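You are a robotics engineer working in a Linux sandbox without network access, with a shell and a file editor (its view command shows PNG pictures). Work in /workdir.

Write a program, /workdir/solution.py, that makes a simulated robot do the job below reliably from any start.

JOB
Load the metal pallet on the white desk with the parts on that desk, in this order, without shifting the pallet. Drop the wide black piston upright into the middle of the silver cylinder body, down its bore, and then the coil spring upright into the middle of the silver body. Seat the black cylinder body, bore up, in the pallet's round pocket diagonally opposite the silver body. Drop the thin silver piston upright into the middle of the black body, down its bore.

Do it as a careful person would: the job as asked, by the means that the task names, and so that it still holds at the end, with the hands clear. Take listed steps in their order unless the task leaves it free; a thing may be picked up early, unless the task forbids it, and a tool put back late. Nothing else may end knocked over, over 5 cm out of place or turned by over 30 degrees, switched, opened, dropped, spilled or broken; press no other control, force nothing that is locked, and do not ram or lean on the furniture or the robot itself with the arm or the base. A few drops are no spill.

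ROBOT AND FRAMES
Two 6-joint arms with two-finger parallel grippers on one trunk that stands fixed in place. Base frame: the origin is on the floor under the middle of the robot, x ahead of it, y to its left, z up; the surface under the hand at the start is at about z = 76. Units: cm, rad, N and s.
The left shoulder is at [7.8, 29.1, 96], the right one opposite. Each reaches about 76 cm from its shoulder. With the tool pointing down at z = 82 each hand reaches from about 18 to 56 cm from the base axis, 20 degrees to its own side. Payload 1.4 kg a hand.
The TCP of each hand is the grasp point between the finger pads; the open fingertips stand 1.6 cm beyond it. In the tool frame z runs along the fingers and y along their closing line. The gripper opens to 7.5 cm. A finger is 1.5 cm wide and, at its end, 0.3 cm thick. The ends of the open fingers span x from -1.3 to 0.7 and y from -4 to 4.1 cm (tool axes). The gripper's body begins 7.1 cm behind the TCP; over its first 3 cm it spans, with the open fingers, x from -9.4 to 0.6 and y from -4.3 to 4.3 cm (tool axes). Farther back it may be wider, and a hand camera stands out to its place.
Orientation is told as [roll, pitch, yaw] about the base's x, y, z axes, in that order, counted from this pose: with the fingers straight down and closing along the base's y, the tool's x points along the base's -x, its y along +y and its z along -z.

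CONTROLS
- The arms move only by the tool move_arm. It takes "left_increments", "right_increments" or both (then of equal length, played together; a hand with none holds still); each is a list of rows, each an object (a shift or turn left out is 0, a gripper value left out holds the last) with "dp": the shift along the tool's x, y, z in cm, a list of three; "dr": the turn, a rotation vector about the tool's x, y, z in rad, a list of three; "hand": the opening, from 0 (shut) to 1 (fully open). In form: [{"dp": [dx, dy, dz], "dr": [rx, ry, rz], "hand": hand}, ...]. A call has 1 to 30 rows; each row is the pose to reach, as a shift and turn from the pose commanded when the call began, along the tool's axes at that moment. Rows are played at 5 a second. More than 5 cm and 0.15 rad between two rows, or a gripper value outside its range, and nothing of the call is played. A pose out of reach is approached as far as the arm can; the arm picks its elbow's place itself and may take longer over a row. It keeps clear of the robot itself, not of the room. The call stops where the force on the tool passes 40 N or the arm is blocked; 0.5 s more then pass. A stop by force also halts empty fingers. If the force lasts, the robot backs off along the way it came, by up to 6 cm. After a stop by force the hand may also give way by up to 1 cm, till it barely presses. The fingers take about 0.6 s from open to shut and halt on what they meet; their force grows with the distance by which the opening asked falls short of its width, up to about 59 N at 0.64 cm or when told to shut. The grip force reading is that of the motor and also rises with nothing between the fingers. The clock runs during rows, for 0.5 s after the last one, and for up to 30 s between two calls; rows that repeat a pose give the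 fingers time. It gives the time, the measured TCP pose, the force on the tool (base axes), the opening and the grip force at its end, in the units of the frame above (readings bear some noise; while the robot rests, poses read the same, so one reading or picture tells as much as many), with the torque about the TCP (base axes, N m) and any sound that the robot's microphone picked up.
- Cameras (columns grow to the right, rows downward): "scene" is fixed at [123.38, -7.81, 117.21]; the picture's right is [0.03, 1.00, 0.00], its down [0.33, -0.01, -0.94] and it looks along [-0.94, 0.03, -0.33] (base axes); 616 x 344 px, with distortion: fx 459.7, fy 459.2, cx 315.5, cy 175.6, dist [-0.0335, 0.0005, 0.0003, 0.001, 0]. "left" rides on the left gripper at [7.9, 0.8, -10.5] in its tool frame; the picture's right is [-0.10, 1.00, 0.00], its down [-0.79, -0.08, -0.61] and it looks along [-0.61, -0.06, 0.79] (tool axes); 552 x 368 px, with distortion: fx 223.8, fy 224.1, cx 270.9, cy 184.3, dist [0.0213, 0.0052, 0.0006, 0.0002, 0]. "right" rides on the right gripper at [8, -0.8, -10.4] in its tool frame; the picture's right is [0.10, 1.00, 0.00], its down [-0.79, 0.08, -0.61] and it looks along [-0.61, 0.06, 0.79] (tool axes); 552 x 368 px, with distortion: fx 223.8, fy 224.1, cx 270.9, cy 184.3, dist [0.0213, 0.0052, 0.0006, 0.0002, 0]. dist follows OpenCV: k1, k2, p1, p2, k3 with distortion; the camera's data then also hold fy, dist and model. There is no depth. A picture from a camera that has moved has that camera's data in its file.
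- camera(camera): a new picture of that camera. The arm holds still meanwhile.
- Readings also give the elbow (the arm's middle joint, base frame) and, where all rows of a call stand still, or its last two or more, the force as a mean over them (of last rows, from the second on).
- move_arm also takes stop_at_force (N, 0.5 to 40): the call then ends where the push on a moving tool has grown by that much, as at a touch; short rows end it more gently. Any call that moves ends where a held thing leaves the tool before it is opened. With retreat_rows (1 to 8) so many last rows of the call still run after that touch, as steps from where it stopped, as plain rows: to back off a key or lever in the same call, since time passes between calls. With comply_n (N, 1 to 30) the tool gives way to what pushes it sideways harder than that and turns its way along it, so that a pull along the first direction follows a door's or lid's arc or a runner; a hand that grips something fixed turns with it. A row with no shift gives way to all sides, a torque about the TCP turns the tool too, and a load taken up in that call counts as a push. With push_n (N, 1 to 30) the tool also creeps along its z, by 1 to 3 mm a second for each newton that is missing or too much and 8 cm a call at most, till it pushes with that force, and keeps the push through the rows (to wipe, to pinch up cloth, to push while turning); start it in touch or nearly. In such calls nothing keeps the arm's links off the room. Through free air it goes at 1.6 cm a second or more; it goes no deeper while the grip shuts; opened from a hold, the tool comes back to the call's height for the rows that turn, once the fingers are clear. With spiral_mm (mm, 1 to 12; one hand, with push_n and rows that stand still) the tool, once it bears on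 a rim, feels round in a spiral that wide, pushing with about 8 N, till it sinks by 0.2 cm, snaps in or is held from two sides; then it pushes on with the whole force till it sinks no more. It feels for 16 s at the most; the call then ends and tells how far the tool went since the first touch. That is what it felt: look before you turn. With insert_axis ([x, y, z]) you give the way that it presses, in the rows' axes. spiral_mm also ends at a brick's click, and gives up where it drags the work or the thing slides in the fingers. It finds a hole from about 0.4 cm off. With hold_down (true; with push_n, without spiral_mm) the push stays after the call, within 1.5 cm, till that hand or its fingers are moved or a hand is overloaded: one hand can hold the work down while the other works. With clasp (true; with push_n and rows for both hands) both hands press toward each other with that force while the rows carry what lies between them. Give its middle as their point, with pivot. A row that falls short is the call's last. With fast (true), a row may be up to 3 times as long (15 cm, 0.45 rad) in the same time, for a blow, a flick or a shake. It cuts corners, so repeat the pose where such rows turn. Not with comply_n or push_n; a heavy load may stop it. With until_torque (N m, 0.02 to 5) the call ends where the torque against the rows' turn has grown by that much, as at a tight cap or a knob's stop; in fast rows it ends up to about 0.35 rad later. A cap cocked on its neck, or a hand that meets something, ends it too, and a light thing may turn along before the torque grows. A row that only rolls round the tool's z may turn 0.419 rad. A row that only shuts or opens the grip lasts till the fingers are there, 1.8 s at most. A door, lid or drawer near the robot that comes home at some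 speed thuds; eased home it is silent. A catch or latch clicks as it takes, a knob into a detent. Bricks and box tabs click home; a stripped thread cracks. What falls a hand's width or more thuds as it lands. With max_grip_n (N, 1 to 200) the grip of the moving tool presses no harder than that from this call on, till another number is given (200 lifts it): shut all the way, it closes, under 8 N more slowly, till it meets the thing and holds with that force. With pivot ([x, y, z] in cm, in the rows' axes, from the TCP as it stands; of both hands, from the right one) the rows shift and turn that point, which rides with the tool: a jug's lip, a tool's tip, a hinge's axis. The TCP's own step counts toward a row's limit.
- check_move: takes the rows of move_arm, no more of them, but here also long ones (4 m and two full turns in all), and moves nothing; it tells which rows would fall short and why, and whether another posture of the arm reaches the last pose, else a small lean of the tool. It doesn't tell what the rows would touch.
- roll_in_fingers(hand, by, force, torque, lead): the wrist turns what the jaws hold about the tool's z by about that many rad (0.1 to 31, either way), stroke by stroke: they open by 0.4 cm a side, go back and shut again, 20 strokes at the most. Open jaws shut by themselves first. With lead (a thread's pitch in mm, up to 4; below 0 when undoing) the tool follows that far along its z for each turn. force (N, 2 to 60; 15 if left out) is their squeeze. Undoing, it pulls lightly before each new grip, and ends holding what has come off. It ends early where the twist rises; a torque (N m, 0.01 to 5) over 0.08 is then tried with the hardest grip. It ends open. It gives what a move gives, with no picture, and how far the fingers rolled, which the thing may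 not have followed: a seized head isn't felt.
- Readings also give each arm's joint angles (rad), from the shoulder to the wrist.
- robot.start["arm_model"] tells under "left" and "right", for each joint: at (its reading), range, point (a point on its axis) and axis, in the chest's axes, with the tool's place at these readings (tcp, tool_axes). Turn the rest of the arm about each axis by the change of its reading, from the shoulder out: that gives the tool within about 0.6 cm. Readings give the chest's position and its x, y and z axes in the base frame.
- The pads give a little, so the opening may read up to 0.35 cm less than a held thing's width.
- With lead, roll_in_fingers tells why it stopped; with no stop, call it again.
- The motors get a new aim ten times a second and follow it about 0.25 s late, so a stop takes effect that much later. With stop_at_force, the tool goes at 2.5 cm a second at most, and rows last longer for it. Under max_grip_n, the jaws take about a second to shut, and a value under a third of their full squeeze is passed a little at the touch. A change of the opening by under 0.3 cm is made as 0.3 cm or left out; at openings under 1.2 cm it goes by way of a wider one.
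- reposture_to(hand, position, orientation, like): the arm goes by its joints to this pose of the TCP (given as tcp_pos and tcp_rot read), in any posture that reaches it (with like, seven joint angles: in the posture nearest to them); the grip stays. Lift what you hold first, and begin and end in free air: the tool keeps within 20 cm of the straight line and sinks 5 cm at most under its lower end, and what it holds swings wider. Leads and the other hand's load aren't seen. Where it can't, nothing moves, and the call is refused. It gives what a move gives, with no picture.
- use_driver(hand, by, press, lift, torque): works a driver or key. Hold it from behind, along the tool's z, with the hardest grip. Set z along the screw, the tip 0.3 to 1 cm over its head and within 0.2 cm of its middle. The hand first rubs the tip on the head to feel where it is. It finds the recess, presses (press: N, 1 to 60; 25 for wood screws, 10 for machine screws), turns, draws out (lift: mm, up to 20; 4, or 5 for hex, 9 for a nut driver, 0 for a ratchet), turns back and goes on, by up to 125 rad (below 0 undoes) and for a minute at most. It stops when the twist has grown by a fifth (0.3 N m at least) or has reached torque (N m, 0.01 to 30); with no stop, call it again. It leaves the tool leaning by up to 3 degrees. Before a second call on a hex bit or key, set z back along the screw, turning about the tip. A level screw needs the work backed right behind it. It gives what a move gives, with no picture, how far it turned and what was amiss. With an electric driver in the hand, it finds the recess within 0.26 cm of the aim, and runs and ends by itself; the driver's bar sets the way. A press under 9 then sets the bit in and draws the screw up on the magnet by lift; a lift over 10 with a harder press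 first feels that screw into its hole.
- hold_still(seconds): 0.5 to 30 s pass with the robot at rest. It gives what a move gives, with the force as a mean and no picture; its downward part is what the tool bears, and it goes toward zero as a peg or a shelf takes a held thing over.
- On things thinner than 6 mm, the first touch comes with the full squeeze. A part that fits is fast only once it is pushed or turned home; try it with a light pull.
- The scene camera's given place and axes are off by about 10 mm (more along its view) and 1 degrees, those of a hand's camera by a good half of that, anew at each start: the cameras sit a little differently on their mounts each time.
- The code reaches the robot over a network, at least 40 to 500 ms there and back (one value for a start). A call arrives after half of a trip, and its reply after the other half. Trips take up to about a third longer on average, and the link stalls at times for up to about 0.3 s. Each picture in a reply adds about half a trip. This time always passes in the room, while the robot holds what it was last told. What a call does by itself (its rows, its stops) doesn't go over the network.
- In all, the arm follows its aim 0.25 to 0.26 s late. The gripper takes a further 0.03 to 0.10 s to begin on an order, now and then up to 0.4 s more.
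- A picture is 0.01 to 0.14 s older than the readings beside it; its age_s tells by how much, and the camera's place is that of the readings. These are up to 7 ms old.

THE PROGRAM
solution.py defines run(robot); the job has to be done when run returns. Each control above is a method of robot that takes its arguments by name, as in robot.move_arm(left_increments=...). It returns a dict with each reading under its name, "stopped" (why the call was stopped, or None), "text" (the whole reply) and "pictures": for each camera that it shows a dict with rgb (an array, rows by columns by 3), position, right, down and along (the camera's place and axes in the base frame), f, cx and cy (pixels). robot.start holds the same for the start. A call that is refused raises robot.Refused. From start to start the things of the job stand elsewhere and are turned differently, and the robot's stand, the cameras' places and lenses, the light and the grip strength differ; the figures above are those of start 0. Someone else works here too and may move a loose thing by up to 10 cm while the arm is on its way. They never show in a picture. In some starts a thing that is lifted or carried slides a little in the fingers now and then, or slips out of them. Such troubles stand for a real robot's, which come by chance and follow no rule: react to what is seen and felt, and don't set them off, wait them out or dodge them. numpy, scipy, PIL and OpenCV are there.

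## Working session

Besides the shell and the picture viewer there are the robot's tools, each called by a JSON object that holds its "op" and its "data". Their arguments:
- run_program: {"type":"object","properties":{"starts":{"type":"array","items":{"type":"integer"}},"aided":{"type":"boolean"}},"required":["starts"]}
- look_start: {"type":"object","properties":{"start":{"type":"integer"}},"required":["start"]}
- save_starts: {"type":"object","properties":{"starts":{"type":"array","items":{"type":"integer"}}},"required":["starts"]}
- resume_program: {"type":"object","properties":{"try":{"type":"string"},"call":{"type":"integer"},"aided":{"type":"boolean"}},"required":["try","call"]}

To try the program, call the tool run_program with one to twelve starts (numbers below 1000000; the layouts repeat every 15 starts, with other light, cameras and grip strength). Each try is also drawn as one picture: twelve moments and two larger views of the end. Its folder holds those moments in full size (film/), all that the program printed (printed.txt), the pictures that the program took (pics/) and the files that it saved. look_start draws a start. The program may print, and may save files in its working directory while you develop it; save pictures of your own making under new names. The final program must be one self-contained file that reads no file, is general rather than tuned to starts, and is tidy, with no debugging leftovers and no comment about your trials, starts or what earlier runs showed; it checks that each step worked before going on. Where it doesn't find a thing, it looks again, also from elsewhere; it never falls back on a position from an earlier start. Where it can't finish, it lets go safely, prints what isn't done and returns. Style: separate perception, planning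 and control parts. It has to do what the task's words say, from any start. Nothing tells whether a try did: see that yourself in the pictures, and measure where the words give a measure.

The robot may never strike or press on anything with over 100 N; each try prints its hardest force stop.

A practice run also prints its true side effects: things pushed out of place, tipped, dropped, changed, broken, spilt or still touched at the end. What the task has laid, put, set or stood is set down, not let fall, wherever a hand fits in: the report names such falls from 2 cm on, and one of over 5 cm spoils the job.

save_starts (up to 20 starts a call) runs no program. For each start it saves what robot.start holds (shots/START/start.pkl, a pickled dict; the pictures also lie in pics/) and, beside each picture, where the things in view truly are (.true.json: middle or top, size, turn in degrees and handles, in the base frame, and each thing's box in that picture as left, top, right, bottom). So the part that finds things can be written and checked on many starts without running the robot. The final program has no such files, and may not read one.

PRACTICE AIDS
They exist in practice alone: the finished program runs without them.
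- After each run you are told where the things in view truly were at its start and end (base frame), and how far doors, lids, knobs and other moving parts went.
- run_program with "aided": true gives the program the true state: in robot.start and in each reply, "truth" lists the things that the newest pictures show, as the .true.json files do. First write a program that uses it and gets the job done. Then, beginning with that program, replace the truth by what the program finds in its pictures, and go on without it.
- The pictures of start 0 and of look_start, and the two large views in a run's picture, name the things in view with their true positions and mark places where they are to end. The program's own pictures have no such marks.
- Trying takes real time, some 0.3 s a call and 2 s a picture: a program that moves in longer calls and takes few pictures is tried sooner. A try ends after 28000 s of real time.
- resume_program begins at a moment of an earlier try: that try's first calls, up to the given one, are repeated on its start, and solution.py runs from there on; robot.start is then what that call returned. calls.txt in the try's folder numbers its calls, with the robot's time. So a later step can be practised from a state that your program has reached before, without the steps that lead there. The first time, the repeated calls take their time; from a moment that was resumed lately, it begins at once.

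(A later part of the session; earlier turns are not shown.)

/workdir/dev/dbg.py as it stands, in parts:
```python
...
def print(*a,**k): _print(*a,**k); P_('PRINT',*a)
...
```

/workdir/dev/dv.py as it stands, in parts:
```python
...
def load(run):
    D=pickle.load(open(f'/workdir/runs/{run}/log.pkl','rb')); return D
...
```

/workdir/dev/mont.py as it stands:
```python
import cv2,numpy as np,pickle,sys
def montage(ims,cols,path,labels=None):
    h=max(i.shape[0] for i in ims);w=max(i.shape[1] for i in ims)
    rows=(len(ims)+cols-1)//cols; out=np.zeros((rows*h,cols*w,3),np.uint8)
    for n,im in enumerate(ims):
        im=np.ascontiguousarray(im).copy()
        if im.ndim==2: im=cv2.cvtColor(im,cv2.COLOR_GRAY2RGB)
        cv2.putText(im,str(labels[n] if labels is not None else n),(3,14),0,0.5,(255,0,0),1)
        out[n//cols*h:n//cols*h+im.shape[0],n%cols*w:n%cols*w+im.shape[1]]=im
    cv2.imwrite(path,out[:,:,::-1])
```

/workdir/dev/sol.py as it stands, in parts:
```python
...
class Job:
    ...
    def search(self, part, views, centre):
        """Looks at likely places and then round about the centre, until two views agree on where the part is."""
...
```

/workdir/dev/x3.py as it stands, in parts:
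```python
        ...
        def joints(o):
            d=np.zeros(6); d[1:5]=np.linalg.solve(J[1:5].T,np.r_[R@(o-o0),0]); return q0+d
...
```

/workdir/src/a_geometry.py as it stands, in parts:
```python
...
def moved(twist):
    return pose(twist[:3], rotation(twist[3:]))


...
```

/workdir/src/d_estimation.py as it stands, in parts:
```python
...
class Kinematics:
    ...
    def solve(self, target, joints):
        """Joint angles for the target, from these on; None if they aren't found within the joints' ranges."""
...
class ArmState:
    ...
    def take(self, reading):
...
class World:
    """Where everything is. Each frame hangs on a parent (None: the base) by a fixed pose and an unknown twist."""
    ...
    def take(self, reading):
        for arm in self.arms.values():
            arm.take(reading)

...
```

```bash
cd /workdir/runs; grep -v "sight" 016_start3/log.txt | sed -n 48,125p | cut -c1-180; grep -h "TRUTH\|SOUND\|PLAN" 015*/log.txt 016*/log.txt | grep -v PLAN | cut -c1-150 | head -70
```

```text
[43]    go n 8 z 83.76 foot [-2.5 -1.5 -7.4] w 0.65 err [ 0.7 -1.1  0.1] tilt 6/4
[44]    go n 2 z 83.81 foot [-2.2 -1.2 -6.9] w 0.65 err [ 0.8 -0.7  0.6] tilt 6/4
[44] FEEL True
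[45]    go n 3 z 83.80 foot [-2.5 -1.1 -7. ] w 1.55 err [-0.5 -1.9 14.5] tilt 0/4
[45] width 1.6 -> 1.55 0.1
[46]    go n 2 z 84.14
[47]    go n 3 z 84.18
[47] width 0 -> 0.0 0.1
[48]    go n 3 z 84.13
[48] width 1.6 -> 1.61 0.0
[49]    go n 7 z 87.28
[50]    go n 8 z 92.84
[51] stem True
[51] ===== coil spring
[52]    go n 5 z 87.33
[53] r black cylin q 0.00 sup 0 inn [0. 0. 0. 0. 0.] err [-0.6  0.3 -0.4] tilt 0/0
[53] r coil spring q 0.95 sup 49 inn [-0.4 -1.  -0.4 -0.3 -0.4] err [-0.9  0.5 -0.4] tilt 0/0
[53] r thin silver q 0.93 sup 10 inn [-0.3  0.2  0.2  0.7 -0.4] err [-0.1  1.   0.2] tilt 0/0
[54] s black cylin q 0.80 sup 121 inn [-0.4 -0.2 -0.4  0.   1.1] err [-0.8  0.2 -0.4] tilt 0/0
[54] s coil spring q 0.95 sup 49 inn [ 0.   0.1 -0.  -0.5 -0.2] err [-0.8  0.6 -0.4] tilt 0/0
[54] s thin silver q 0.64 sup 63 inn [ 0.1  0.1 -0.  -0.1  0.3] err [-0.1  1.   0.2] tilt 0/0
[54] PLAN {'cost': 0.43, 'side': 'right', 'pitch': 0.91, 'pick_heading': 0.68, 'place_heading': 0.42, 'tilt': 0.03} 7.3s
[55]    go n 17 z 84.32
[56] r coil spring q 0.91 sup 49 inn [ 0.2 -0.3 -0.3  0.5 -1.8] err [-0.8  0.5 -0.5] tilt 0/0
[57]    go n 4 z 80.67
[58] r coil spring q 0.78 sup 46 inn [-0.1  0.1  0.1  2.5 -1.3] err [-0.8  0.6 -0.4] tilt 0/0
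[59]    go n 6 z 78.13 pad [-0.8 -1.  15.7]
[60] r coil spring q 0.75 sup 44 inn [-0.   0.   0.2  3.2 -0.5] err [-0.8  0.5 -0.3] tilt 0/0
[61]    go n 2 z 78.19 pad [ 0.3  0.3 16.2]
[62]    go n 3 z 78.38 pad [ 1.   0.3 18.1]
[62] width 0 -> 1.43 12.9
[63] r coil spring q 0.87 sup 34 inn [  0.6   1.3   0.7  58.6 -14.4] held [1.31 0.02 2.05] ax [-0.76 -0.03 -0.65] err [-0.7  0.1 -0.9] tilt 0/3
[64]    go n 4 z 79.90 foot [-120.4  170.6  -41.9] w 1.43 err [-1.1 -0.2 -1.2] tilt 0/3
[65] r pallet q 0.55 sup 82 inn [ 0.2 -0.2  0.2 -0.4  0.8]
[65] r coil spring q 0.90 sup 28 inn [ 0.6  0.4 -0.1 -3.5 -9.2] held [1.29 0.02 2.09] ax [-0.76 -0.02 -0.65] err [-1.  -0.2 -1.3] tilt 0/3
[66]    go n 19 z 86.33 foot [-1.2  2.1 21.7] w 1.43 err [-1.2 -0.5 -0.3] tilt 4/2
[67] r coil spring q 0.54 sup 34 inn [ 0.3  0.2 -0.   3.9 -1.9] held [1.28 0.02 2.1 ] ax [-0.76 -0.02 -0.65] err [-0.9 -0.5  0.5] tilt 4/2
[68]    go n 4 z 85.08 foot [-1.2 -0.2  9.3] w 1.40 err [-0.2 -0.7  2.3] tilt 3/2
[69] r coil spring q 0.43 sup 34 inn [-0.1 -0.1  0.  -3.7 -2.2] held [1.28 0.02 2.1 ] ax [-0.76 -0.02 -0.65] err [-0.2 -0.6  2.6] tilt 3/2
[70]    go n 8 z 83.72 foot [-3.2 -0.9 -4.5] w 1.40 err [-0.6 -0.2  2.5] tilt 4/3
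[71]    go n 2 z 83.73 foot [-3.1 -0.7 -4.4] w 1.40 err [-0.6  0.   2.6] tilt 4/3
[71] FEEL True
[72]    go n 3 z 83.74 foot [-3.3 -0.2 -4.3] w 2.33 err [-0.9 -0.6 12.7] tilt 0/3
[72] width 2.3 -> 2.33 0.0
[73]    go n 2 z 84.19
[74]    go n 3 z 84.34
[74] width 0 -> 0.0 7.3
[75]    go n 3 z 84.36
[75] width 2.3 -> 2.29 0.1
[76]    go n 7 z 87.35
[77]    go n 7 z 93.39
[78] ===== black cylinder body
[79]    go n 11 z 100.51
[80]    go n 13 z 85.25
[81] l pallet q 0.07 sup 189 inn [ 0.8 -0.1 -1.9 -1.5 -2.8]
[81] SEEK pallet left [67.82  3.29]
[81] l black cylin q 0.05 sup 120 inn [-0.2  0.9 -0.4 -0.1 -0. ] err [-0.8  0.2 -0.3] tilt 0/0
[81] l thin silver q 0.08 sup 63 inn [ 0.9  1.   0.  -0.4 -1.5] err [-0.1  1.   0.2] tilt 0/0
[82] s black cylin q 0.78 sup 121 inn [-0.3 -0.2 -0.3 -0.   1.3] err [-0.8  0.2 -0.3] tilt 0/0
[82] s thin silver q 0.52 sup 63 inn [ 0.   0.2  0.  -0.9 -0.4] err [-0.1  1.   0.2] tilt 0/0
[82] PLAN {'cost': 0.57, 'side': 'left', 'pitch': 0.94, 'pick_heading': -0.15, 'place_heading': -0.31, 'tilt': 0.05} 2.9s
[82] PRINT the left arm can't reach its aim
[83]    go n 3 z 85.27
[83] width 6.0 -> 6.01 0.2
[83] Traceback (most recent call last):
  File "solution.py", line 1381, in load
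    self.pick(hand, part, plan)
    ~~~~~~~~~^^^^^^^^^^^^^^^^^^
  File "solution.py", line 1288, in pick
    hand.travel(comfortable(hand.arm, grip(6)), SAFE_HEIGHT, opening_for(part))
    ~~~~~~~~~~~^^^^^^^^^^^^^^^^^^^^^^^^^^^^^^^^^^^^^^^^^^^^^^^^^^^^^^^^^^^^^^^^
  File "solution.py", line 1032, in travel
    self.go(shifted(self.tool(), (floor - self.tool()[2, 3]) * Z))
    ~~~~~~~^^^^^^^^^^^^^^^^^^^^^^^^^^^^^^^^^^^^^^^^^^^^^^^^^^^^^^^
  File "solution.py", line 1013, in go
    self.follow(self.line(targets, step), width)
                ~~~~~~~~~^^^^^^^^^^^^^^^
  File "solution.py", line 1006, in line
[26] TRUTH narrow-bore cylinder body [60.7, 17.0, 77.1] -> [65.9, 16.0, 77.1] tilt 0
[133] TRUTH narrow-bore cylinder body [59.4, 8.1, 80.6] -> [59.2, 8.2, 81.0] tilt 13
[72] TRUTH wide piston [62.9, -4.5, 80.8] -> [62.8, -4.3, 81.1] tilt 12
[23] TRUTH wide piston [45.7, 6.9, 77.0] -> [43.2, -1.7, 77.0] tilt 0
[25] TRUTH wide piston [43.0, 2.1, 77.0] -> [38.5, -1.9, 77.0] tilt 0
[23] TRUTH wide piston [47.0, -9.5, 77.0] -> [46.3, -1.0, 77.0] tilt 0
[139] TRUTH narrow-bore cylinder body [64.9, 2.5, 80.6] -> [64.8, 2.7, 80.9] tilt 11
[140] TRUTH narrow-bore cylinder body [64.8, 2.7, 80.9] -> [64.9, 2.6, 80.6] tilt 0
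[54] TRUTH coil spring [47.4, 8.3, 76.7] -> [43.1, 4.6, 76.7] tilt 0
[83] TRUTH thin piston [63.4, -5.4, 77.0] -> [108.0, -3.3, 83.1] tilt 0
[83] TRUTH wide piston [65.3, -21.1, 80.8] -> [110.2, -1.1, 83.1] tilt 0
[83] TRUTH thin piston [63.4, -5.4, 77.0] -> [109.8, -5.0, 83.1] tilt 0
[85] TRUTH wide piston [110.2, -1.1, 83.1] -> [65.3, -21.1, 80.8] tilt 0
[85] TRUTH thin piston [109.8, -5.0, 83.1] -> [63.4, -5.4, 77.0] tilt 0
[85] TRUTH thin piston [109.8, -5.0, 83.1] -> [108.0, -3.3, 83.1] tilt 0
[87] TRUTH wide piston [110.2, -1.1, 83.1] -> [65.3, -21.1, 80.8] tilt 0
[87] TRUTH thin piston [109.8, -5.0, 83.1] -> [63.4, -5.4, 77.0] tilt 0
[87] TRUTH thin piston [109.8, -5.0, 83.1] -> [108.0, -3.3, 83.1] tilt 0
[87] TRUTH wide piston [110.2, -1.1, 83.1] -> [112.0, -2.8, 83.1] tilt 0
[87] TRUTH thin piston [109.8, -5.0, 83.1] -> [111.6, -6.8, 83.1] tilt 0
[88] TRUTH wide piston [112.0, -2.8, 83.1] -> [65.3, -21.1, 80.8] tilt 0
[88] TRUTH thin piston [111.6, -6.8, 83.1] -> [63.4, -5.4, 77.0] tilt 0
[88] TRUTH thin piston [111.6, -6.8, 83.1] -> [108.0, -3.3, 83.1] tilt 0
[88] TRUTH wide piston [112.0, -2.8, 83.1] -> [110.2, -1.1, 83.1] tilt 0
[88] TRUTH thin piston [111.6, -6.8, 83.1] -> [109.8, -5.0, 83.1] tilt 0
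[90] TRUTH wide piston [110.2, -1.1, 83.1] -> [65.3, -21.1, 80.8] tilt 0
[90] TRUTH thin piston [109.8, -5.0, 83.1] -> [63.4, -5.4, 77.0] tilt 0
[90] TRUTH thin piston [109.8, -5.0, 83.1] -> [108.0, -3.3, 83.1] tilt 0
[91] TRUTH wide piston [110.2, -1.1, 83.1] -> [65.3, -21.1, 80.8] tilt 0
[91] TRUTH thin piston [109.8, -5.0, 83.1] -> [63.4, -5.4, 77.0] tilt 0
[91] TRUTH thin piston [109.8, -5.0, 83.1] -> [108.0, -3.3, 83.1] tilt 0
[91] TRUTH wide piston [110.2, -1.1, 83.1] -> [112.0, -2.8, 83.1] tilt 0
[93] TRUTH wide piston [112.0, -2.8, 83.1] -> [65.3, -21.1, 80.8] tilt 0
[93] TRUTH thin piston [109.8, -5.0, 83.1] -> [63.4, -5.4, 77.0] tilt 0
[93] TRUTH thin piston [109.8, -5.0, 83.1] -> [108.0, -3.3, 83.1] tilt 0
[93] TRUTH wide piston [112.0, -2.8, 83.1] -> [110.2, -1.1, 83.1] tilt 0
[95] TRUTH wide piston [112.0, -2.8, 83.1] -> [65.3, -21.1, 80.8] tilt 0
[95] TRUTH thin piston [111.6, -6.8, 83.1] -> [63.4, -5.4, 77.0] tilt 0
[95] TRUTH thin piston [111.6, -6.8, 83.1] -> [108.0, -3.3, 83.1] tilt 0
[95] TRUTH thin piston [111.6, -6.8, 83.1] -> [109.8, -5.0, 83.1] tilt 0
[95] TRUTH wide piston [112.0, -2.8, 83.1] -> [110.2, -1.1, 83.1] tilt 0
[97] TRUTH wide piston [112.0, -2.8, 83.1] -> [65.3, -21.1, 80.8] tilt 0
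[97] TRUTH thin piston [111.6, -6.8, 83.1] -> [63.4, -5.4, 77.0] tilt 0
[97] TRUTH thin piston [111.6, -6.8, 83.1] -> [108.0, -3.3, 83.1] tilt 0
[97] TRUTH thin piston [111.6, -6.8, 83.1] -> [109.8, -5.0, 83.1] tilt 0
[97] TRUTH wide piston [112.0, -2.8, 83.1] -> [110.2, -1.1, 83.1] tilt 0
[99] TRUTH wide piston [112.0, -2.8, 83.1] -> [65.3, -21.1, 80.8] tilt 0
[99] TRUTH thin piston [111.6, -6.8, 83.1] -> [63.4, -5.4, 77.0] tilt 0
[99] TRUTH thin piston [111.6, -6.8, 83.1] -> [108.0, -3.3, 83.1] tilt 0
[99] TRUTH thin piston [111.6, -6.8, 83.1] -> [109.8, -5.0, 83.1] tilt 0
[99] TRUTH wide piston [112.0, -2.8, 83.1] -> [110.2, -1.1, 83.1] tilt 0
[100] TRUTH wide piston [112.0, -2.8, 83.1] -> [65.3, -21.1, 80.8] tilt 0
[100] TRUTH thin piston [111.6, -6.8, 83.1] -> [63.4, -5.4, 77.0] tilt 0
[100] TRUTH thin piston [111.6, -6.8, 83.1] -> [108.0, -3.3, 83.1] tilt 0
[100] TRUTH thin piston [111.6, -6.8, 83.1] -> [109.8, -5.0, 83.1] tilt 0
[100] TRUTH wide piston [112.0, -2.8, 83.1] -> [110.2, -1.1, 83.1] tilt 0
[101] TRUTH wide piston [112.0, -2.8, 83.1] -> [65.4, -21.1, 80.8] tilt 0
[101] TRUTH thin piston [111.6, -6.8, 83.1] -> [63.4, -5.4, 77.0] tilt 0
[101] TRUTH thin piston [111.6, -6.8, 83.1] -> [108.0, -3.3, 83.1] tilt 0
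[101] TRUTH thin piston [111.6, -6.8, 83.1] -> [109.8, -5.0, 83.1] tilt 0
[101] TRUTH wide piston [112.0, -2.8, 83.1] -> [110.2, -1.1, 83.1] tilt 0
[102] TRUTH wide piston [112.0, -2.8, 83.1] -> [65.4, -21.1, 80.8] tilt 0
[102] TRUTH thin piston [111.6, -6.8, 83.1] -> [63.4, -5.4, 77.0] tilt 0
[102] TRUTH thin piston [111.6, -6.8, 83.1] -> [108.0, -3.3, 83.1] tilt 0
[102] TRUTH thin piston [111.6, -6.8, 83.1] -> [109.8, -5.0, 83.1] tilt 0
[102] TRUTH wide piston [112.0, -2.8, 83.1] -> [110.2, -1.1, 83.1] tilt 0
[103] TRUTH wide piston [112.0, -2.8, 83.1] -> [65.3, -21.1, 80.8] tilt 0
[103] TRUTH thin piston [111.6, -6.8, 83.1] -> [63.4, -5.4, 77.0] tilt 0
[103] TRUTH thin piston [111.6, -6.8, 83.1] -> [108.0, -3.3, 83.1] tilt 0
[103] TRUTH thin piston [111.6, -6.8, 83.1] -> [109.8, -5.0, 83.1] tilt 0
```

```bash
cd /workdir/runs; for d in 015* 016*; do echo -n "$d: "; grep -h PLAN $d/log.txt | sed -E "s/.*'cost': ([0-9.]+), 'side': '(.)[a-z]+', 'pitch': ([0-9.]+).*'tilt': ([0-9.]+).*/\2 c\1 p\3 t\4 |/" | tr '\n' ' '; grep -c "FEEL False" $d/log.txt; done
```

```text
015_start10: l c0.18 p0.86 t0.1 | r c0.0 p0.68 t0.03 | l c0.05 p0.75 t0.05 | l c0.04 p0.75 t0.1 | 0
015_start11: r c0.2 p0.86 t0.1 | r c0.1 p0.8 t0.03 | l c0.22 p0.86 t0.05 | l c0.37 p0.94 t0.1 | 1
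015_start12: r c0.18 p0.86 t0.1 | r c0.08 p0.75 t0.03 | [119] PLAN None 2.9s [129] PLAN None 2.9s 0
015_start13: r c0.0 p0.68 t0.1 | r c0.22 p0.68 t0.03 | l c0.04 p0.75 t0.05 | r c0.0 p0.68 t0.1 | 0
015_start14: r c0.12 p0.8 t0.1 | r c0.11 p0.8 t0.1 | r c0.04 p0.75 t0.03 | l c0.2 p0.86 t0.05 | l c0.33 p0.91 t0.1 | 0
015_start7: r c0.0 p0.68 t0.1 | r c0.0 p0.68 t0.1 | r c0.0 p0.68 t0.03 | l c0.05 p0.75 t0.05 | l c0.13 p0.8 t0.1 | 0
015_start8: r c0.0 p0.68 t0.1 | r c0.02 p0.68 t0.03 | l c0.01 p0.68 t0.05 | r c0.0 p0.68 t0.1 | 0
015_start9: r c0.08 p0.75 t0.1 | r c0.08 p0.75 t0.1 | r c0.02 p0.68 t0.03 | l c0.31 p0.91 t0.05 | l c0.51 p0.94 t0.1 | 0
016_start0: r c0.04 p0.75 t0.1 | r c0.0 p0.68 t0.03 | r c0.0 p0.68 t0.03 | l c0.0 p0.68 t0.05 | l c0.04 p0.75 t0.1 | 0
016_start1: r c0.1 p0.8 t0.1 | r c0.04 p0.75 t0.03 | r c1.09 p0.94 t0.05 | r c0.78 p0.94 t0.05 | 0
016_start2: r c0.05 p0.75 t0.1 | r c0.01 p0.68 t0.03 | l c0.58 p0.94 t0.05 | l c0.88 p0.94 t0.05 | 0
016_start3: r c0.72 p0.94 t0.05 | r c0.43 p0.91 t0.03 | l c0.57 p0.94 t0.05 | 0
016_start4: r c0.12 p0.8 t0.1 | r c0.04 p0.75 t0.03 | l c1.91 p0.94 t0.05 | l c0.4 p0.94 t0.1 | 0
016_start5: r c0.0 p0.68 t0.1 | r c0.0 p0.68 t0.03 | l c0.04 p0.75 t0.05 | l c0.12 p0.8 t0.1 | 0
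```

```bash
cd /workdir/dev; cat dv.py; cat > q1.py <<'E'
from dv import *
D=pickle.load(open('../runs/016_start3/rec.pkl','rb'))
for i in range(76,83):
    n,kw,r=D['rec'][i]
    if n=='camera':
        p=r['pictures'][kw['camera']]; print(i+1,n,kw,p['position'],p.get('age_s')); 
        if kw['camera']=='left': cv2.imwrite('../view/a.png',cv2.resize(p['rgb'][::-1,::-1,::-1],None,fx=1.5,fy=1.5))
    else: print(i+1,n,list(kw),r['t'],r['left_tcp_pos'],r['left_tcp_rot'],r['left_joint angles'],r['stopped'],[k for k in r if 'left' not in k and 'right' not in k]); 
print(D['rec'][79][2]['text'])
print(D['rec'][79][1])
print(D['start']['arm_model']['left']['range'])
E
python q1.py; grep -v sight ../runs/016_start3/log.txt | head -24
```

```text
from sol import *
import pickle,time,sys
from mont import montage
np.set_printoptions(linewidth=200,suppress=True,precision=3)
def overlay(rgb,m,place,f=3,pad=8,size=None,flip=True):
    P,uv,n,w=m.edges(place)
    if len(uv)==0: return np.zeros((50,50,3),'u1')
    x0,y0=np.maximum(uv.min(0)-pad,0).astype(int); x1,y1=(uv.max(0)+pad).astype(int)
    if size: f=min(size[0]/(x1-x0),size[1]/(y1-y0))
    im=cv2.resize(rgb[y0:y1,x0:x1],None,fx=f,fy=f,interpolation=cv2.INTER_CUBIC)
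    off,st=m.picture.find_edges(uv,n,1.5,m.shape.shine)
    for a,o,s in zip(uv,off,st):
        col=(0,255,0) if (abs(o)<0.6 and s>4) else (255,0,0)
        cv2.circle(im,tuple(int(round(16*((k-o_+.5)*f-.5))) for k,o_ in zip(a,(x0,y0))),18,col,-1,cv2.LINE_AA,4)
    return im[::-1,::-1] if flip else im
def load(run):
    D=pickle.load(open(f'/workdir/runs/{run}/log.pkl','rb')); return D
def truth_pallet(tr):
    T={t['name']:t for t in tr}
    c=np.array(T['workpiece pallet']['centre'],float)
    if 'wide-bore cylinder body' in T and 'pallet 04 front right pocket' in T: c=(c+(np.array(T['wide-bore cylinder body']['centre'])+T['pallet 04 front right pocket']['top'])/2)/2
    c[2]=76
    return pose(c,rotation(Z*np.radians(T['workpiece pallet']['yaw'])))
77 move_arm ['right_increments'] 165.1 [36.86, 33.15, 100.39] [0.002, -0.138, 0.099] [-0.101, 0.192, 0.0, 1.506, 1.306, 1.573, 0.0] None ['stopped', 'text', 't', 'chest position', 'chest axes', 'truth', 'pictures']
78 camera {'camera': 'right'} [ 47.25 -12.29  97.93] 0.106
79 move_arm ['right_increments'] 170.5 [36.85, 33.15, 100.39] [0.002, -0.138, 0.099] [-0.101, 0.19, 0.0, 1.506, 1.306, 1.573, 0.0] None ['stopped', 'text', 't', 'chest position', 'chest axes', 'truth', 'pictures']
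80 move_arm ['left_increments'] 173.9 [59.42, 21.19, 84.99] [-0.042, -0.279, -0.101] [0.15, 1.222, 0.0, 0.421, 1.218, 1.541, 0.047] None ['stopped', 'text', 't', 'chest position', 'chest axes', 'truth', 'pictures']
81 camera {'camera': 'left'} [49.09 23.55 92.72] 0.089
82 camera {'camera': 'scene'} [104.33  43.46 124.01] 0.092
83 move_arm ['left_increments'] 182.7 [59.64, 21.1, 84.98] [-0.047, -0.302, -0.101] [0.15, 1.173, 0.0, 0.52, 1.143, 1.539, 0.047] None ['stopped', 'text', 't', 'chest position', 'chest axes', 'truth', 'pictures']
t: 173.9
left_tcp_pos: [59.42, 21.19, 84.99]
left_tcp_rot: [-0.042, -0.279, -0.101]
left_contact_force: [8.9, -0.8, 1.2]
left_ft_torque: [0.0, 0.07, -0.04]
left_gripper_width: 7.5
left_grasp_force: 0.0
left_joint angles: [0.15, 1.222, 0.0, 0.421, 1.218, 1.541, 0.047]
left_elbow: [32.5, 26.0, 104.99]
right_tcp_pos: [37.3, -26.81, 100.45]
right_tcp_rot: [0.0, -0.154, 0.098]
right_contact_force: [3.5, 0.9, 1.9]
right_ft_torque: [-0.03, -0.03, 0.02]
right_gripper_width: 7.5
right_grasp_force: 0.0
right_joint angles: [0.101, 0.194, 0.0, 1.499, 1.295, 1.571, 0.003]
right_elbow: [13.01, -29.29, 121.9]
left joints allow a turn about the tool's z of: [2.094, -1.92]
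chest position: [0.0, -0.0, 96.0]
chest axes: [[1.0, 0.0, 0.0], [0.0, 1.0, 0.0], [0.0, 0.0, 1.0]]
{'left_increments': [{'dp': [-1.3174660728044714, -0.47841029251643974, 0.5704622231472456], 'dr': [0.004528547223294072, -0.003267194222266319, 0.006884707315301238], 'hand': 1.0}, {'dp': [-2.6029337248889277, -0.9916823422464311, 1.2010487165306785], 'dr': [0.009115691605656227, -0.006473611285314796, 0.013772896133829366]}, {'dp': [-4.879750131537101, -1.882042651443495, 2.090874927725906], 'dr': [0.01618676878463209, -0.022114413962683044, 0.03027230943566419]}, {'dp': [-7.048738681430471, -2.8548515718775533, 3.1246537059602417], 'dr': [0.022830286234797423, -0.037671845660531854, 0.046766629986964195]}, {'dp': [-9.095021741008601, -3.911919866159078, 4.294535815273576], 'dr': [0.0294995980570982, -0.05314654052407008, 0.06324687322022657]}, {'dp': [-11.004472877706242, -5.049703265476431, 5.591694151871366], 'dr': [0.03639376125709987, -0.06853296503970331, 0.0797095790434722]}, {'dp': [-12.76398750603206, -6.261741174730133, 7.006432607407646], 'dr': [0.04359952586776843, -0.08382427933502389, 0.09615284029893303]}, {'dp': [-14.361643178262078, -7.539788842848825, 8.52826371158298], 'dr': [0.051154034329849336, -0.0990137035133641, 0.1125750458076096]}, {'dp': [-15.786816107659696, -8.874377678690383, 10.145982391262493], 'dr': [0.05907250343835792, -0.11409477648101463, 0.12897454395970953]}, {'dp': [-17.030276266432814, -10.255127938234686, 11.847742514639407], 'dr': [0.06736044411024729, -0.1290613182596544, 0.1453495903927133]}, {'dp': [-18.0842675155532, -11.670956377009333, 13.621137349360183], 'dr': [0.07601905490146396, -0.14390734627634666, 0.16169836713544072]}, {'dp': [-18.942573908846548, -13.110241107354625, 15.453283588961966], 'dr': [0.08504760237868741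, -0.15862700874896118, 0.17801900948852817]}, {'dp': [-19.600571774213, -14.560970349366702, 17.33090825897591], 'dr': [0.09444447169042136, -0.17321454210104775, 0.19430962580649067]}, {'dp': [-19.600571774213, -14.560970349366702, 17.33090825897591], 'dr': [0.09444447169042136, -0.17321454210104775, 0.19430962580649067]}]}
[[-2.58309, 3.01942], [-1.53589, 2.05949], [0.0, 0.0], [0.03491, 3.05433], [-1.53589, 1.53589], [0.03491, 3.10669], [-2.05949, 2.05949]]
[1] SEEK pallet scene [67.03  3.72]
[2]    go n 10 z 99.77
[3]    go n 11 z 98.87
[5]    go n 9 z 94.45
[7]    go n 14 z 93.94
[9]    go n 8 z 89.23
[11]    go n 11 z 100.62
[12]    go n 9 z 98.42
[14]    go n 9 z 94.01
[16]    go n 14 z 93.63
[18]    go n 8 z 88.68
[19] FOUND black cylinder body [65.35 20.98 76.  ]  err [-0.6  0.7  0.1] tilt 0/0
[19] FOUND wide black piston [54.41 10.33 76.  ]  err [-1.6  0.6  0.5] tilt 0/0
[19] FOUND coil spring [46.11  2.21 76.  ]  err [-0.2  1.1 -0.1] tilt 0/0
[19] FOUND thin silver piston [67.34 14.23 76.  ]  err [-1.4 -2.8  0.6] tilt 0/0
[19] ===== wide black piston
[20]    go n 5 z 86.66
[21] r black cylin q 0.73 sup 118 inn [ 1.9  2.9 -0.5 -1.8  1.5] err [ 1.1  2.2 -0.8] tilt 0/0
[21] r wide black  q 0.95 sup 60 inn [ 0.5  2.6 -0.   1.3  1. ] err [-0.3  1.6 -0. ] tilt 0/0
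[21] r coil spring q 0.00 sup 0 inn [0. 0. 0. 0. 0.] err [ 1.2 -0.8 -0.3] tilt 0/0
[21] r thin silver q 0.74 sup 64 inn [ 1.6  4.6 -0.   0.1  0.3] err [0.5 1.4 0. ] tilt 0/0
[22] s black cylin q 0.81 sup 121 inn [-2.8 -2.8 -1.2 -1.   2.8] err [-0.4  0.5 -0.1] tilt 0/0
[22] s wide black  q 0.97 sup 61 inn [-0.5 -0.7 -0.3 -0.7  1.5] err [-0.7  1.   0.3] tilt 0/0
[22] s coil spring q 0.95 sup 49 inn [-1.1  2.1  0.  -0.6 -0.1] err [ 0.1  1.8 -0.1] tilt 0/0
```

View /workdir/view/a.png

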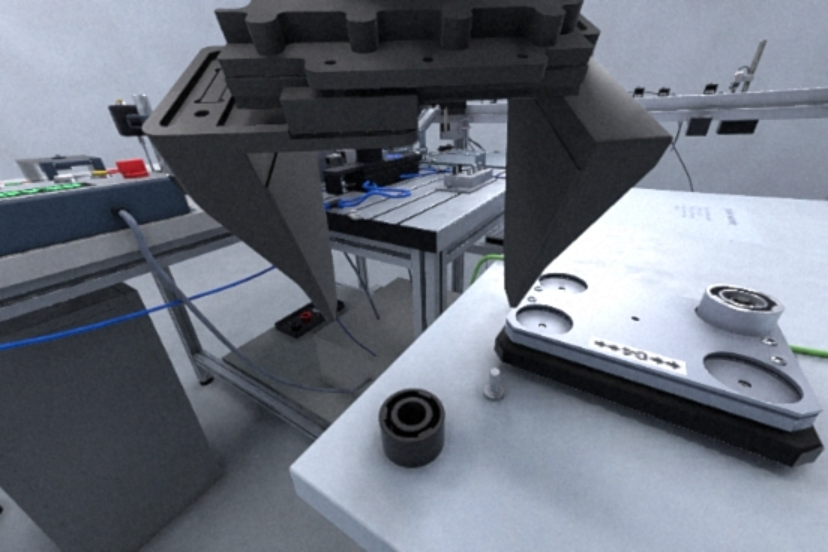

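```bash
cd /workdir/dev; cat > q2.py <<'E'
from dv import *
import glob
def cmds(run):
    D=pickle.load(open(f'{run}/rec.pkl','rb')); w=World(D['start']); cmd={s:w.arms[s].read_pose for s in w.arms}; out=[]
    for i,(n,kw,r) in enumerate(D['rec']):
        if n=='camera': continue
        w.take(r)
        if n=='reposture_to': cmd[kw['hand']]=w.arms[kw['hand']].read_pose; continue
        for s in w.arms:
            if s+'_increments' in kw:
                row=kw[s+'_increments'][-1]; cmd[s]=cmd[s]@moved(np.r_[row['dp'],row['dr']]); a=w.arms[s]
                j=a.kinematics.solve(cmd[s],a.joints); out.append((i+1,s,j,a.joints.copy(),cmd[s][:3,3]-a.read_pose[:3,3]))
    return out
if __name__=='__main__':
    for n,s,j,q,d in cmds('../runs/016_start3')[-3:]: print(n,s,j,q,d)
    rows=[]
    for run in sorted(glob.glob('../runs/01[56]_*')):
        for n,s,j,q,d in cmds(run):
            if j is not None and (np.abs(j-q).max()>0.035): print(run[8:],n,s,'elbow %.2f'%j[2],(j-q)*1000,d)
            if j is not None: rows.append((j[2],np.abs(j-q).max()))
    rows=np.array(rows)
    for a in np.arange(0.3,1.6,0.1):
        m=(rows[:,0]>=a)&(rows[:,0]<a+.1)
        if m.any(): print('%.1f'%a,m.sum(),np.median(rows[m,1]).round(3),rows[m,1].max().round(3))
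E
python q2.py
```

```text
79 right [0.096 0.184 1.505 1.303 1.566 0.004] [0.101 0.193 1.5   1.294 1.571 0.003] [-0.371 -0.12   0.131]
80 left [0.151 1.189 0.455 1.18  1.541 0.054] [0.151 1.227 0.409 1.225 1.542 0.048] [ 0.553 -0.162  0.857]
83 left [0.151 1.189 0.455 1.18  1.541 0.054] [0.151 1.17  0.525 1.143 1.539 0.048] [ 0.333 -0.072  0.867]
015_start10 5 left elbow 0.46 [  5.135  40.857 -63.006  24.349   8.553   2.25 ] [ 0.222 -0.316 -0.377]
015_start10 49 left elbow 0.74 [ -3.247   8.969 -43.342  27.719   5.273   0.364] [0.289 0.121 0.726]
015_start10 51 left elbow 0.54 [  4.446  26.42  -35.503  22.163   7.191   2.551] [-0.112 -0.068 -0.418]
015_start10 83 left elbow 0.50 [ -2.369  -8.728  56.224 -42.261   5.52   -3.421] [ 0.051  0.236 -0.995]
015_start10 140 left elbow 0.65 [  0.673  28.227 -42.052  22.421   4.681  -2.925] [ 0.165 -0.01  -0.313]
015_start12 78 right elbow 0.53 [  3.607  36.417 -56.053  37.105   5.101  -1.125] [-0.077  0.085 -0.451]
015_start12 100 left elbow 0.77 [  40.932   81.875 -140.744    4.428   58.039  132.311] [-0.04  -3.287  0.277]
015_start12 121 right elbow 0.34 [ -0.88   42.923 -66.877  39.546   7.366   0.476] [ 0.002 -0.177 -0.48 ]
015_start12 131 left elbow 0.49 [  1.825  47.237 -74.978  45.887   5.166   5.959] [ 0.059 -0.067 -0.571]
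015_start14 87 left elbow 0.49 [  5.296  -9.838  50.162 -30.139   6.989   4.269] [-0.197 -0.181 -0.825]
015_start8 54 right elbow 0.52 [  2.097 -12.408  38.162 -25.191  -3.017   1.829] [-0.13   0.144 -0.343]
015_start8 140 right elbow 0.54 [  1.228  36.864 -62.625  35.565   1.9     5.474] [ 0.086  0.115 -0.233]
015_start9 115 left elbow 0.65 [  2.72   18.305 -43.687  26.425   0.252   6.524] [ 0.054 -0.231  0.215]
016_start0 3 left elbow 0.55 [  2.376  28.308 -38.107  17.162  -3.265  -5.747] [ 0.122 -0.236 -0.367]
016_start0 115 left elbow 0.61 [  2.818  25.716 -36.734  22.138   4.76    5.401] [ 0.006 -0.11  -0.355]
016_start0 117 left elbow 0.54 [ -1.255  28.407 -39.794  22.392  -0.351   2.901] [ 0.039  0.04  -0.426]
016_start0 144 left elbow 0.44 [  4.784  30.336 -41.482  27.969   6.917   7.225] [-0.152 -0.125 -0.513]
016_start1 93 right elbow 0.74 [ -2.281 -35.087  18.849 -14.351   0.522  -0.001] [0.394 0.011 1.826]
016_start3 80 left elbow 0.45 [  0.58  -37.901  45.408 -44.381  -1.27    5.596] [ 0.553 -0.162  0.857]
016_start3 83 left elbow 0.45 [  0.72   18.758 -70.073  37.62    2.667   6.053] [ 0.333 -0.072  0.867]
0.3 1 0.067 0.067
0.4 12 0.043 0.075
0.5 49 0.017 0.063
0.6 61 0.016 0.044
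0.7 79 0.016 0.141
0.8 29 0.015 0.029
0.9 59 0.016 0.031
1.0 124 0.015 0.028
1.1 213 0.017 0.034
1.2 148 0.016 0.026
1.3 68 0.013 0.024
1.4 52 0.013 0.02
1.5 60 0.013 0.019
```

```bash
cd /workdir/dev; cat > q3.py <<'E'
import re,glob,sys
for f in sorted(glob.glob('../runs/'+sys.argv[1]+'/log.txt')):
    out=[];cur=None
    for l in open(f):
        if '=====' in l:
            if cur: out.append(cur)
            cur=l.split('=====')[1].strip()[:7]+':'
        m=re.search(r'\] (.) .* q ([\d.]+) sup (\d+) .*held .* err \[(.*)\] tilt (\d+)/(\d+)',l)
        if m: cur+=' %s,%s(%s)%s/%s'%(m[2][1:],m[3],','.join('%.0f'%float(a) for a in m[4].split()),m[5],m[6])
        m=re.search(r'go n 8 .*foot \[(.*)\] w ([\d.]+)',l)
        if m: cur+=' |%.0f,%.0f'%tuple(float(a) for a in m[1].split()[::2])
        if 'FEEL' in l: cur+=' '+l.split()[-1][0]
    out.append(cur)
    print(f.split('/')[2]); [print('  ',o) for o in out]
E
python q3.py '01[456]_*'
```

```text
014_start6
   wide bl: .95,37(-0,0,-1)0/2 .90,25(0,1,0)0/2 .93,43(0,0,0)7/5 .92,26(-1,1,0)8/6 |-4,0 |-3,-0 |-4,-8 T
   coil sp: .74,31(0,1,-0)0/1 .66,31(0,0,-1)0/1 .63,31(-0,1,2)3/3 .72,19(2,0,1)2/1 |-2,0 |-1,-6 T
   black c: .86,39(1,1,0)0/0 .70,39(0,1,-0)0/0 .86,39(1,0,-0)0/0 .87,39(1,0,-1)0/0 |-5,-0 |-3,-0 |-1,0 |2,-1 |4,0 |6,-0 F .44,39(0,1,-0)0/0 |-9,-1 |-6,-1 |-5,-0 |-3,-1 |-0,-1 |-0,-7 T
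   thin si: .81,42(0,1,-1)0/2 .78,41(1,1,1)0/2 .64,41(-409,-39,16)0/2 .58,25(-408,-41,0)0/1 |-4,-1 |-3,-0 |-2,0 |-3,-8 T
015_start10
   wide bl: .92,44(-0,-0,-0)0/1 .63,45(0,-0,0)0/2 .96,45(-0,0,0)6/5 .95,25(0,-0,-0)7/6 |-5,-0 |-2,-1 |-5,-7 T
   coil sp: .59,30(1,1,-1)0/0 .56,30(1,1,-2)0/1 .73,30(1,0,-1)1/1 .68,11(1,1,-1)1/1 |-0,-2 |0,-4 T
   black c: .75,92(1,-0,-1)0/0 .74,92(1,-1,-1)0/0 .74,92(1,-0,-1)2/3 .68,92(1,-1,-0)2/3 |-5,0 |-4,-0 |-2,-1 |-0,-5 T
   thin si: .81,46(0,-1,-1)0/1 .71,47(0,-1,-0)1/1 .68,47(-0,0,0)6/6 .69,22(0,0,-0)6/6 |-6,0 |-3,-1 |-4,-7 T
015_start11
   wide bl: .96,42(0,0,-0)0/1 .96,42(-0,1,0)0/2 .76,41(2,0,0)7/5 .91,23(2,0,-0)7/6 |-5,-0 |-4,-1 |-1,-2 |-2,-9 T
   coil sp: .58,31(0,-0,0)0/1 .81,29(-0,0,3)0/4 .62,37(5,-0,-2)3/4 .65,16(6,-1,-1)4/4 |-3,-2 |-0,-2 |2,-2 |3,-4 T
   black c: .79,47(0,0,-1)0/2 .70,48(0,-0,-2)0/1 .94,48(1,-1,-0)3/2 .74,48(2,-1,-1)3/2 |-5,-0 |-2,0 |0,1 |2,1 |6,1 F .71,48(1,-1,-0)4/3 |-8,-1 |-6,-0 |-4,-0 |-3,-2 |-0,-2 |0,-5 T
   thin si: .78,35(-1,0,-1)0/2 .81,33(-1,0,0)0/1 .50,35(-1,0,-0)4/6 .71,34(0,0,-0)4/6 |-6,-0 |-4,-1 |-4,-6 T
015_start12
   wide bl: .95,44(-1,1,-0)1/1 .86,33(-0,0,1)1/1 .87,44(1,1,-0)7/5 .95,22(2,1,0)7/6 |-6,-1 |-4,-1 |-1,-1 |-2,-8 T
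   coil sp: .80,32(-0,2,0)0/1 .83,32(-0,2,-0)0/1 .65,33(1,1,0)1/2 .85,16(1,1,-6)1/9 |-3,-4 T
   ',step.:
015_start13
   wide bl: .92,42(0,-1,-0)0/0 .90,42(-1,-0,0)1/1 .92,36(0,0,0)6/6 .90,17(0,-1,-0)6/6 |-4,0 |-2,-0 |-2,-6 T
   coil sp: .58,32(0,-0,-0)0/1 .37,32(0,-0,-1)0/1 .62,32(-0,-0,-1)2/1 .56,12(-0,-1,-0)2/2 |-2,-2 |-1,-3 |1,-4 T
   black c: .78,94(0,-1,-0)0/1 .79,93(1,-1,-1)0/1 .77,94(1,-0,-1)2/2 .72,94(1,-1,-1)2/3 |-6,-0 |-4,-0 |-1,-1 |-0,-5 T
   thin si: .64,43(2,2,-2)1/1 .79,43(2,2,-2)1/0 .78,43(3,2,-2)5/5 .78,7(3,2,-2)6/6 |-5,-1 |-4,-2 |-1,-2 |-0,-2 |0,-8 T
015_start14
   wide bl: .96,47(0,1,-1)0/1 .95,46(1,2,-0)1/1 .92,47(1,0,-0)7/6 .92,29(1,1,-1)6/6 |-5,-1 |-4,-1 |-1,-1 |-2,-8 T
   coil sp: .84,32(0,1,-0)0/1 .88,33(0,1,-1)0/1 .85,33(1,1,-0)2/2 .86,22(-0,1,-1)2/2 |-2,-4 T
   black c: .62,73(0,1,-0)0/1 .60,72(1,1,-0)0/0 .53,73(1,-1,-0)2/3 .58,76(0,-0,-1)3/3 |-6,-0 |-2,1 |-1,-1 |0,-1 |1,-5 T
   thin si: .74,42(0,0,-1)0/0 .74,42(-1,0,-1)0/0 .72,43(0,0,-0)5/5 .66,28(0,-0,-1)5/6 |-5,0 |-3,-1 |-3,-4 T
015_start7
   wide bl: .92,43(0,2,-0)0/0 .91,43(-0,1,-1)0/1 .92,43(1,1,-0)6/6 .89,18(1,1,-0)6/6 |-4,-1 |-2,-1 |-0,-1 |-1,-6 T
   coil sp: .69,36(-0,-0,-0)0/1 .68,37(0,1,-2)0/9 .73,37(2,1,-1)7/2 .72,19(1,0,-2)4/1 |-0,0 |0,-2 T
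   black c: .76,93(0,1,-0)0/0 .77,93(-0,0,-1)0/1 .75,93(0,0,-1)2/2 .70,93(1,0,-0)2/2 |-6,-0 |-4,-1 |-2,-1 |-1,-5 T
   thin si: .75,44(-0,0,-1)0/1 .74,44(-0,1,0)0/1 .72,44(-1,1,-0)6/5 .64,20(-1,0,-0)6/5 |-5,0 |-3,-0 |-2,-1 |-2,-8 T
015_start8
   wide bl: .89,41(1,0,-1)0/0 .90,41(2,0,-1)0/0 .93,36(2,0,-1)5/6 .95,13(3,0,-1)5/6 |-4,-1 |-2,-1 |0,-2 |0,-5 T
   coil sp: .66,35(1,0,-0)0/2 .50,34(1,0,-1)0/3 .81,35(1,0,-0)3/2 .74,14(1,0,0)4/3 |-1,-1 |-0,-3 T
   black c: .80,94(1,-0,-1)0/0 .79,94(1,0,-0)1/1 .81,94(1,-1,-1)2/2 .74,94(2,-1,-1)2/2 |-6,0 |-3,-0 |-1,-0 |0,-6 T
   thin si: .59,44(1,1,-1)0/2 .73,43(1,0,-0)0/2 .72,36(2,1,-0)7/6 .79,11(1,0,-1)7/5 |-3,-1 |-2,-1 |-1,-4 T
015_start9
   wide bl: .97,30(1,1,-1)0/1 .98,30(1,2,-1)1/1 .91,33(2,1,-1)6/5 .82,12(2,1,-1)7/6 |-5,-1 |-2,-1 |0,-2 |-2,-7 T
   coil sp: .85,35(0,2,-0)0/2 .87,34(0,1,-0)0/2 .87,34(1,1,-0)1/3 .85,16(2,1,-1)1/2 |-2,-0 |0,-3 T
   black c: .73,46(-0,0,-1)0/1 .73,46(0,1,-1)0/1 .72,46(0,0,-2)1/2 .52,46(2,-0,-1)1/3 |-6,-1 |-3,-1 |-2,-1 |0,-4 |0,-6 T
   thin si: .77,42(0,-0,-1)0/0 .79,42(-0,0,-1)0/1 .82,42(-1,1,0)5/4 .74,20(-1,0,0)6/5 |-6,1 |-2,-0 |-4,-7 T
016_start0
   wide bl: .93,43(0,-0,-0)1/1 .92,43(0,0,0)1/1 .93,43(1,-0,0)6/6 .94,9(1,0,-0)6/6 |-6,0 |-3,-0 |-1,-1 |-3,-7 T
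   coil sp: .87,32(0,1,-0)0/3 .89,32(0,1,-0)0/3 .90,32(1,0,-1)4/2 .93,13(0,1,-0)4/2 |-1,-1 |-2,-4 T
   black c: .73,93(1,-0,-0)0/0 .75,93(1,-0,-0)0/0 .72,93(1,-0,-1)2/2 .72,93(1,-1,-1)2/2 |-6,-0 |-4,0 |-2,-0 |1,-5 T
   thin si: .72,41(1,-0,-0)1/1 .76,41(1,-0,-0)1/1 .64,41(0,-1,-0)5/5 .76,18(0,-0,0)5/5 |-5,-0 |-3,1 |-1,-0 |-2,-7 T
016_start1
   wide bl: .97,40(1,1,-1)0/1 .97,36(0,1,-0)0/1 .94,43(3,1,-1)7/6 .91,25(2,1,-1)6/5 |-5,-1 |-3,-1 |-1,-2 |0,-2 |0,-8 T
   coil sp: .89,26(0,0,-0)0/3 .81,26(0,1,-1)0/3 .77,31(1,2,-1)2/3 .72,19(1,1,-0)2/3 |-2,-0 |0,-3 T
   black c: .83,39(3,2,-0)0/0 .79,39(2,2,-0)0/0 .73,43(2,2,1)2/2 .74,44(2,1,-0)7/4 |-5,-0 |-4,-1 |0,-0 |2,-2 |2,-3 |2,-4 |3,-4 T
   thin si: .80,39(0,0,-1)0/1 .80,39(1,1,0)0/1 .62,39(-431,-17,17)0/3 .52,28(-430,-18,3)0/3 |-6,-1 |-3,-1 |-0,-1 |-2,-10 T
016_start2
   wide bl: .86,47(-1,-0,-1)0/1 .71,47(-0,0,0)1/1 .92,47(3,1,-2)6/5 .91,27(3,1,-1)6/6 |-6,-1 |-4,-2 |-1,-2 |0,-2 |-0,-7 T
   coil sp: .49,33(1,0,-0)0/1 .10,34(1,0,0)0/1 .78,29(1,1,4)1/4 .97,11(2,0,-1)4/5 |-1,-0 |-0,-0 |0,-4 T
   black c: .69,42(-0,-0,-0)0/0 .76,41(-0,-0,-0)0/0 .89,41(0,-0,-0)2/2 .69,41(1,-1,-0)3/3 |-6,0 |-4,-0 |-1,-0 |0,-5 T
   thin si: .73,39(-1,-0,-1)1/2 .71,40(-1,-0,-1)1/1 .68,40(-1,1,-0)1/2 .72,32(-2,1,0)2/3 |-5,-0 |-3,-1 |-5,-8 T
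016_start3
   wide bl: .95,41(-1,2,-0)0/2 .90,35(-1,1,-0)0/2 .63,44(0,0,-0)4/3 .64,38(-0,1,-0)5/2 |-5,-0 |-3,-0 |-1,-1 |-2,-7 T
   coil sp: .87,34(-1,0,-1)0/3 .90,28(-1,-0,-1)0/3 .54,34(-1,-0,0)4/2 .43,34(-0,-1,3)3/2 |-3,-4 T
   black c:
   ',step.:
016_start4
   wide bl: .93,41(-0,0,-0)0/1 .93,41(0,1,0)0/2 .88,41(2,0,-1)7/5 .88,19(2,1,-1)7/6 |-6,-1 |-4,-2 |-2,-2 |-0,-2 |-1,-7 T
   coil sp: .81,31(0,-1,-0)1/1 .81,31(0,0,0)1/1 .81,31(2,-0,-1)1/2 .64,16(1,-0,-1)2/2 |-2,-3 |-2,-5 T
   black c: .88,39(-1,1,0)0/1 .77,39(-0,0,1)0/1 .87,39(-1,0,-0)3/2 .68,39(-1,0,-0)3/3 |-6,-0 |-4,-0 |-2,-4 T
   thin si: .75,42(-0,-0,0)0/1 .71,39(-0,-1,0)1/0 .68,41(-0,0,0)5/5 .66,35(-1,0,-1)5/5 |-5,-0 |-3,-0 |-3,-7 T
016_start5
   wide bl: .92,41(-0,-0,-1)0/1 .95,39(1,0,-1)0/1 .92,35(0,0,0)6/5 .00,0(1,1,-1)7/6 |-5,-1 |-2,-1 |-2,-6 T
   coil sp: .80,34(1,1,0)0/1 .83,34(-0,1,-0)0/1 .83,34(1,0,0)0/2 .88,15(1,1,-0)0/2 |0,-2 |-1,-3 |2,-4 T
   black c: .69,92(0,-0,-0)0/0 .70,92(1,-0,-1)0/0 .71,92(1,-1,-1)2/2 .67,92(2,-1,-0)3/3 |-5,-0 |-3,-1 |-0,-1 |2,-0 |2,-6 T
   thin si: .70,38(-1,0,-0)1/1 .66,38(-0,0,-0)1/2 .67,38(-0,1,0)4/5 .58,22(-0,-0,-0)4/6 |-5,0 |-3,0 |-2,-1 |-3,-8 T
```

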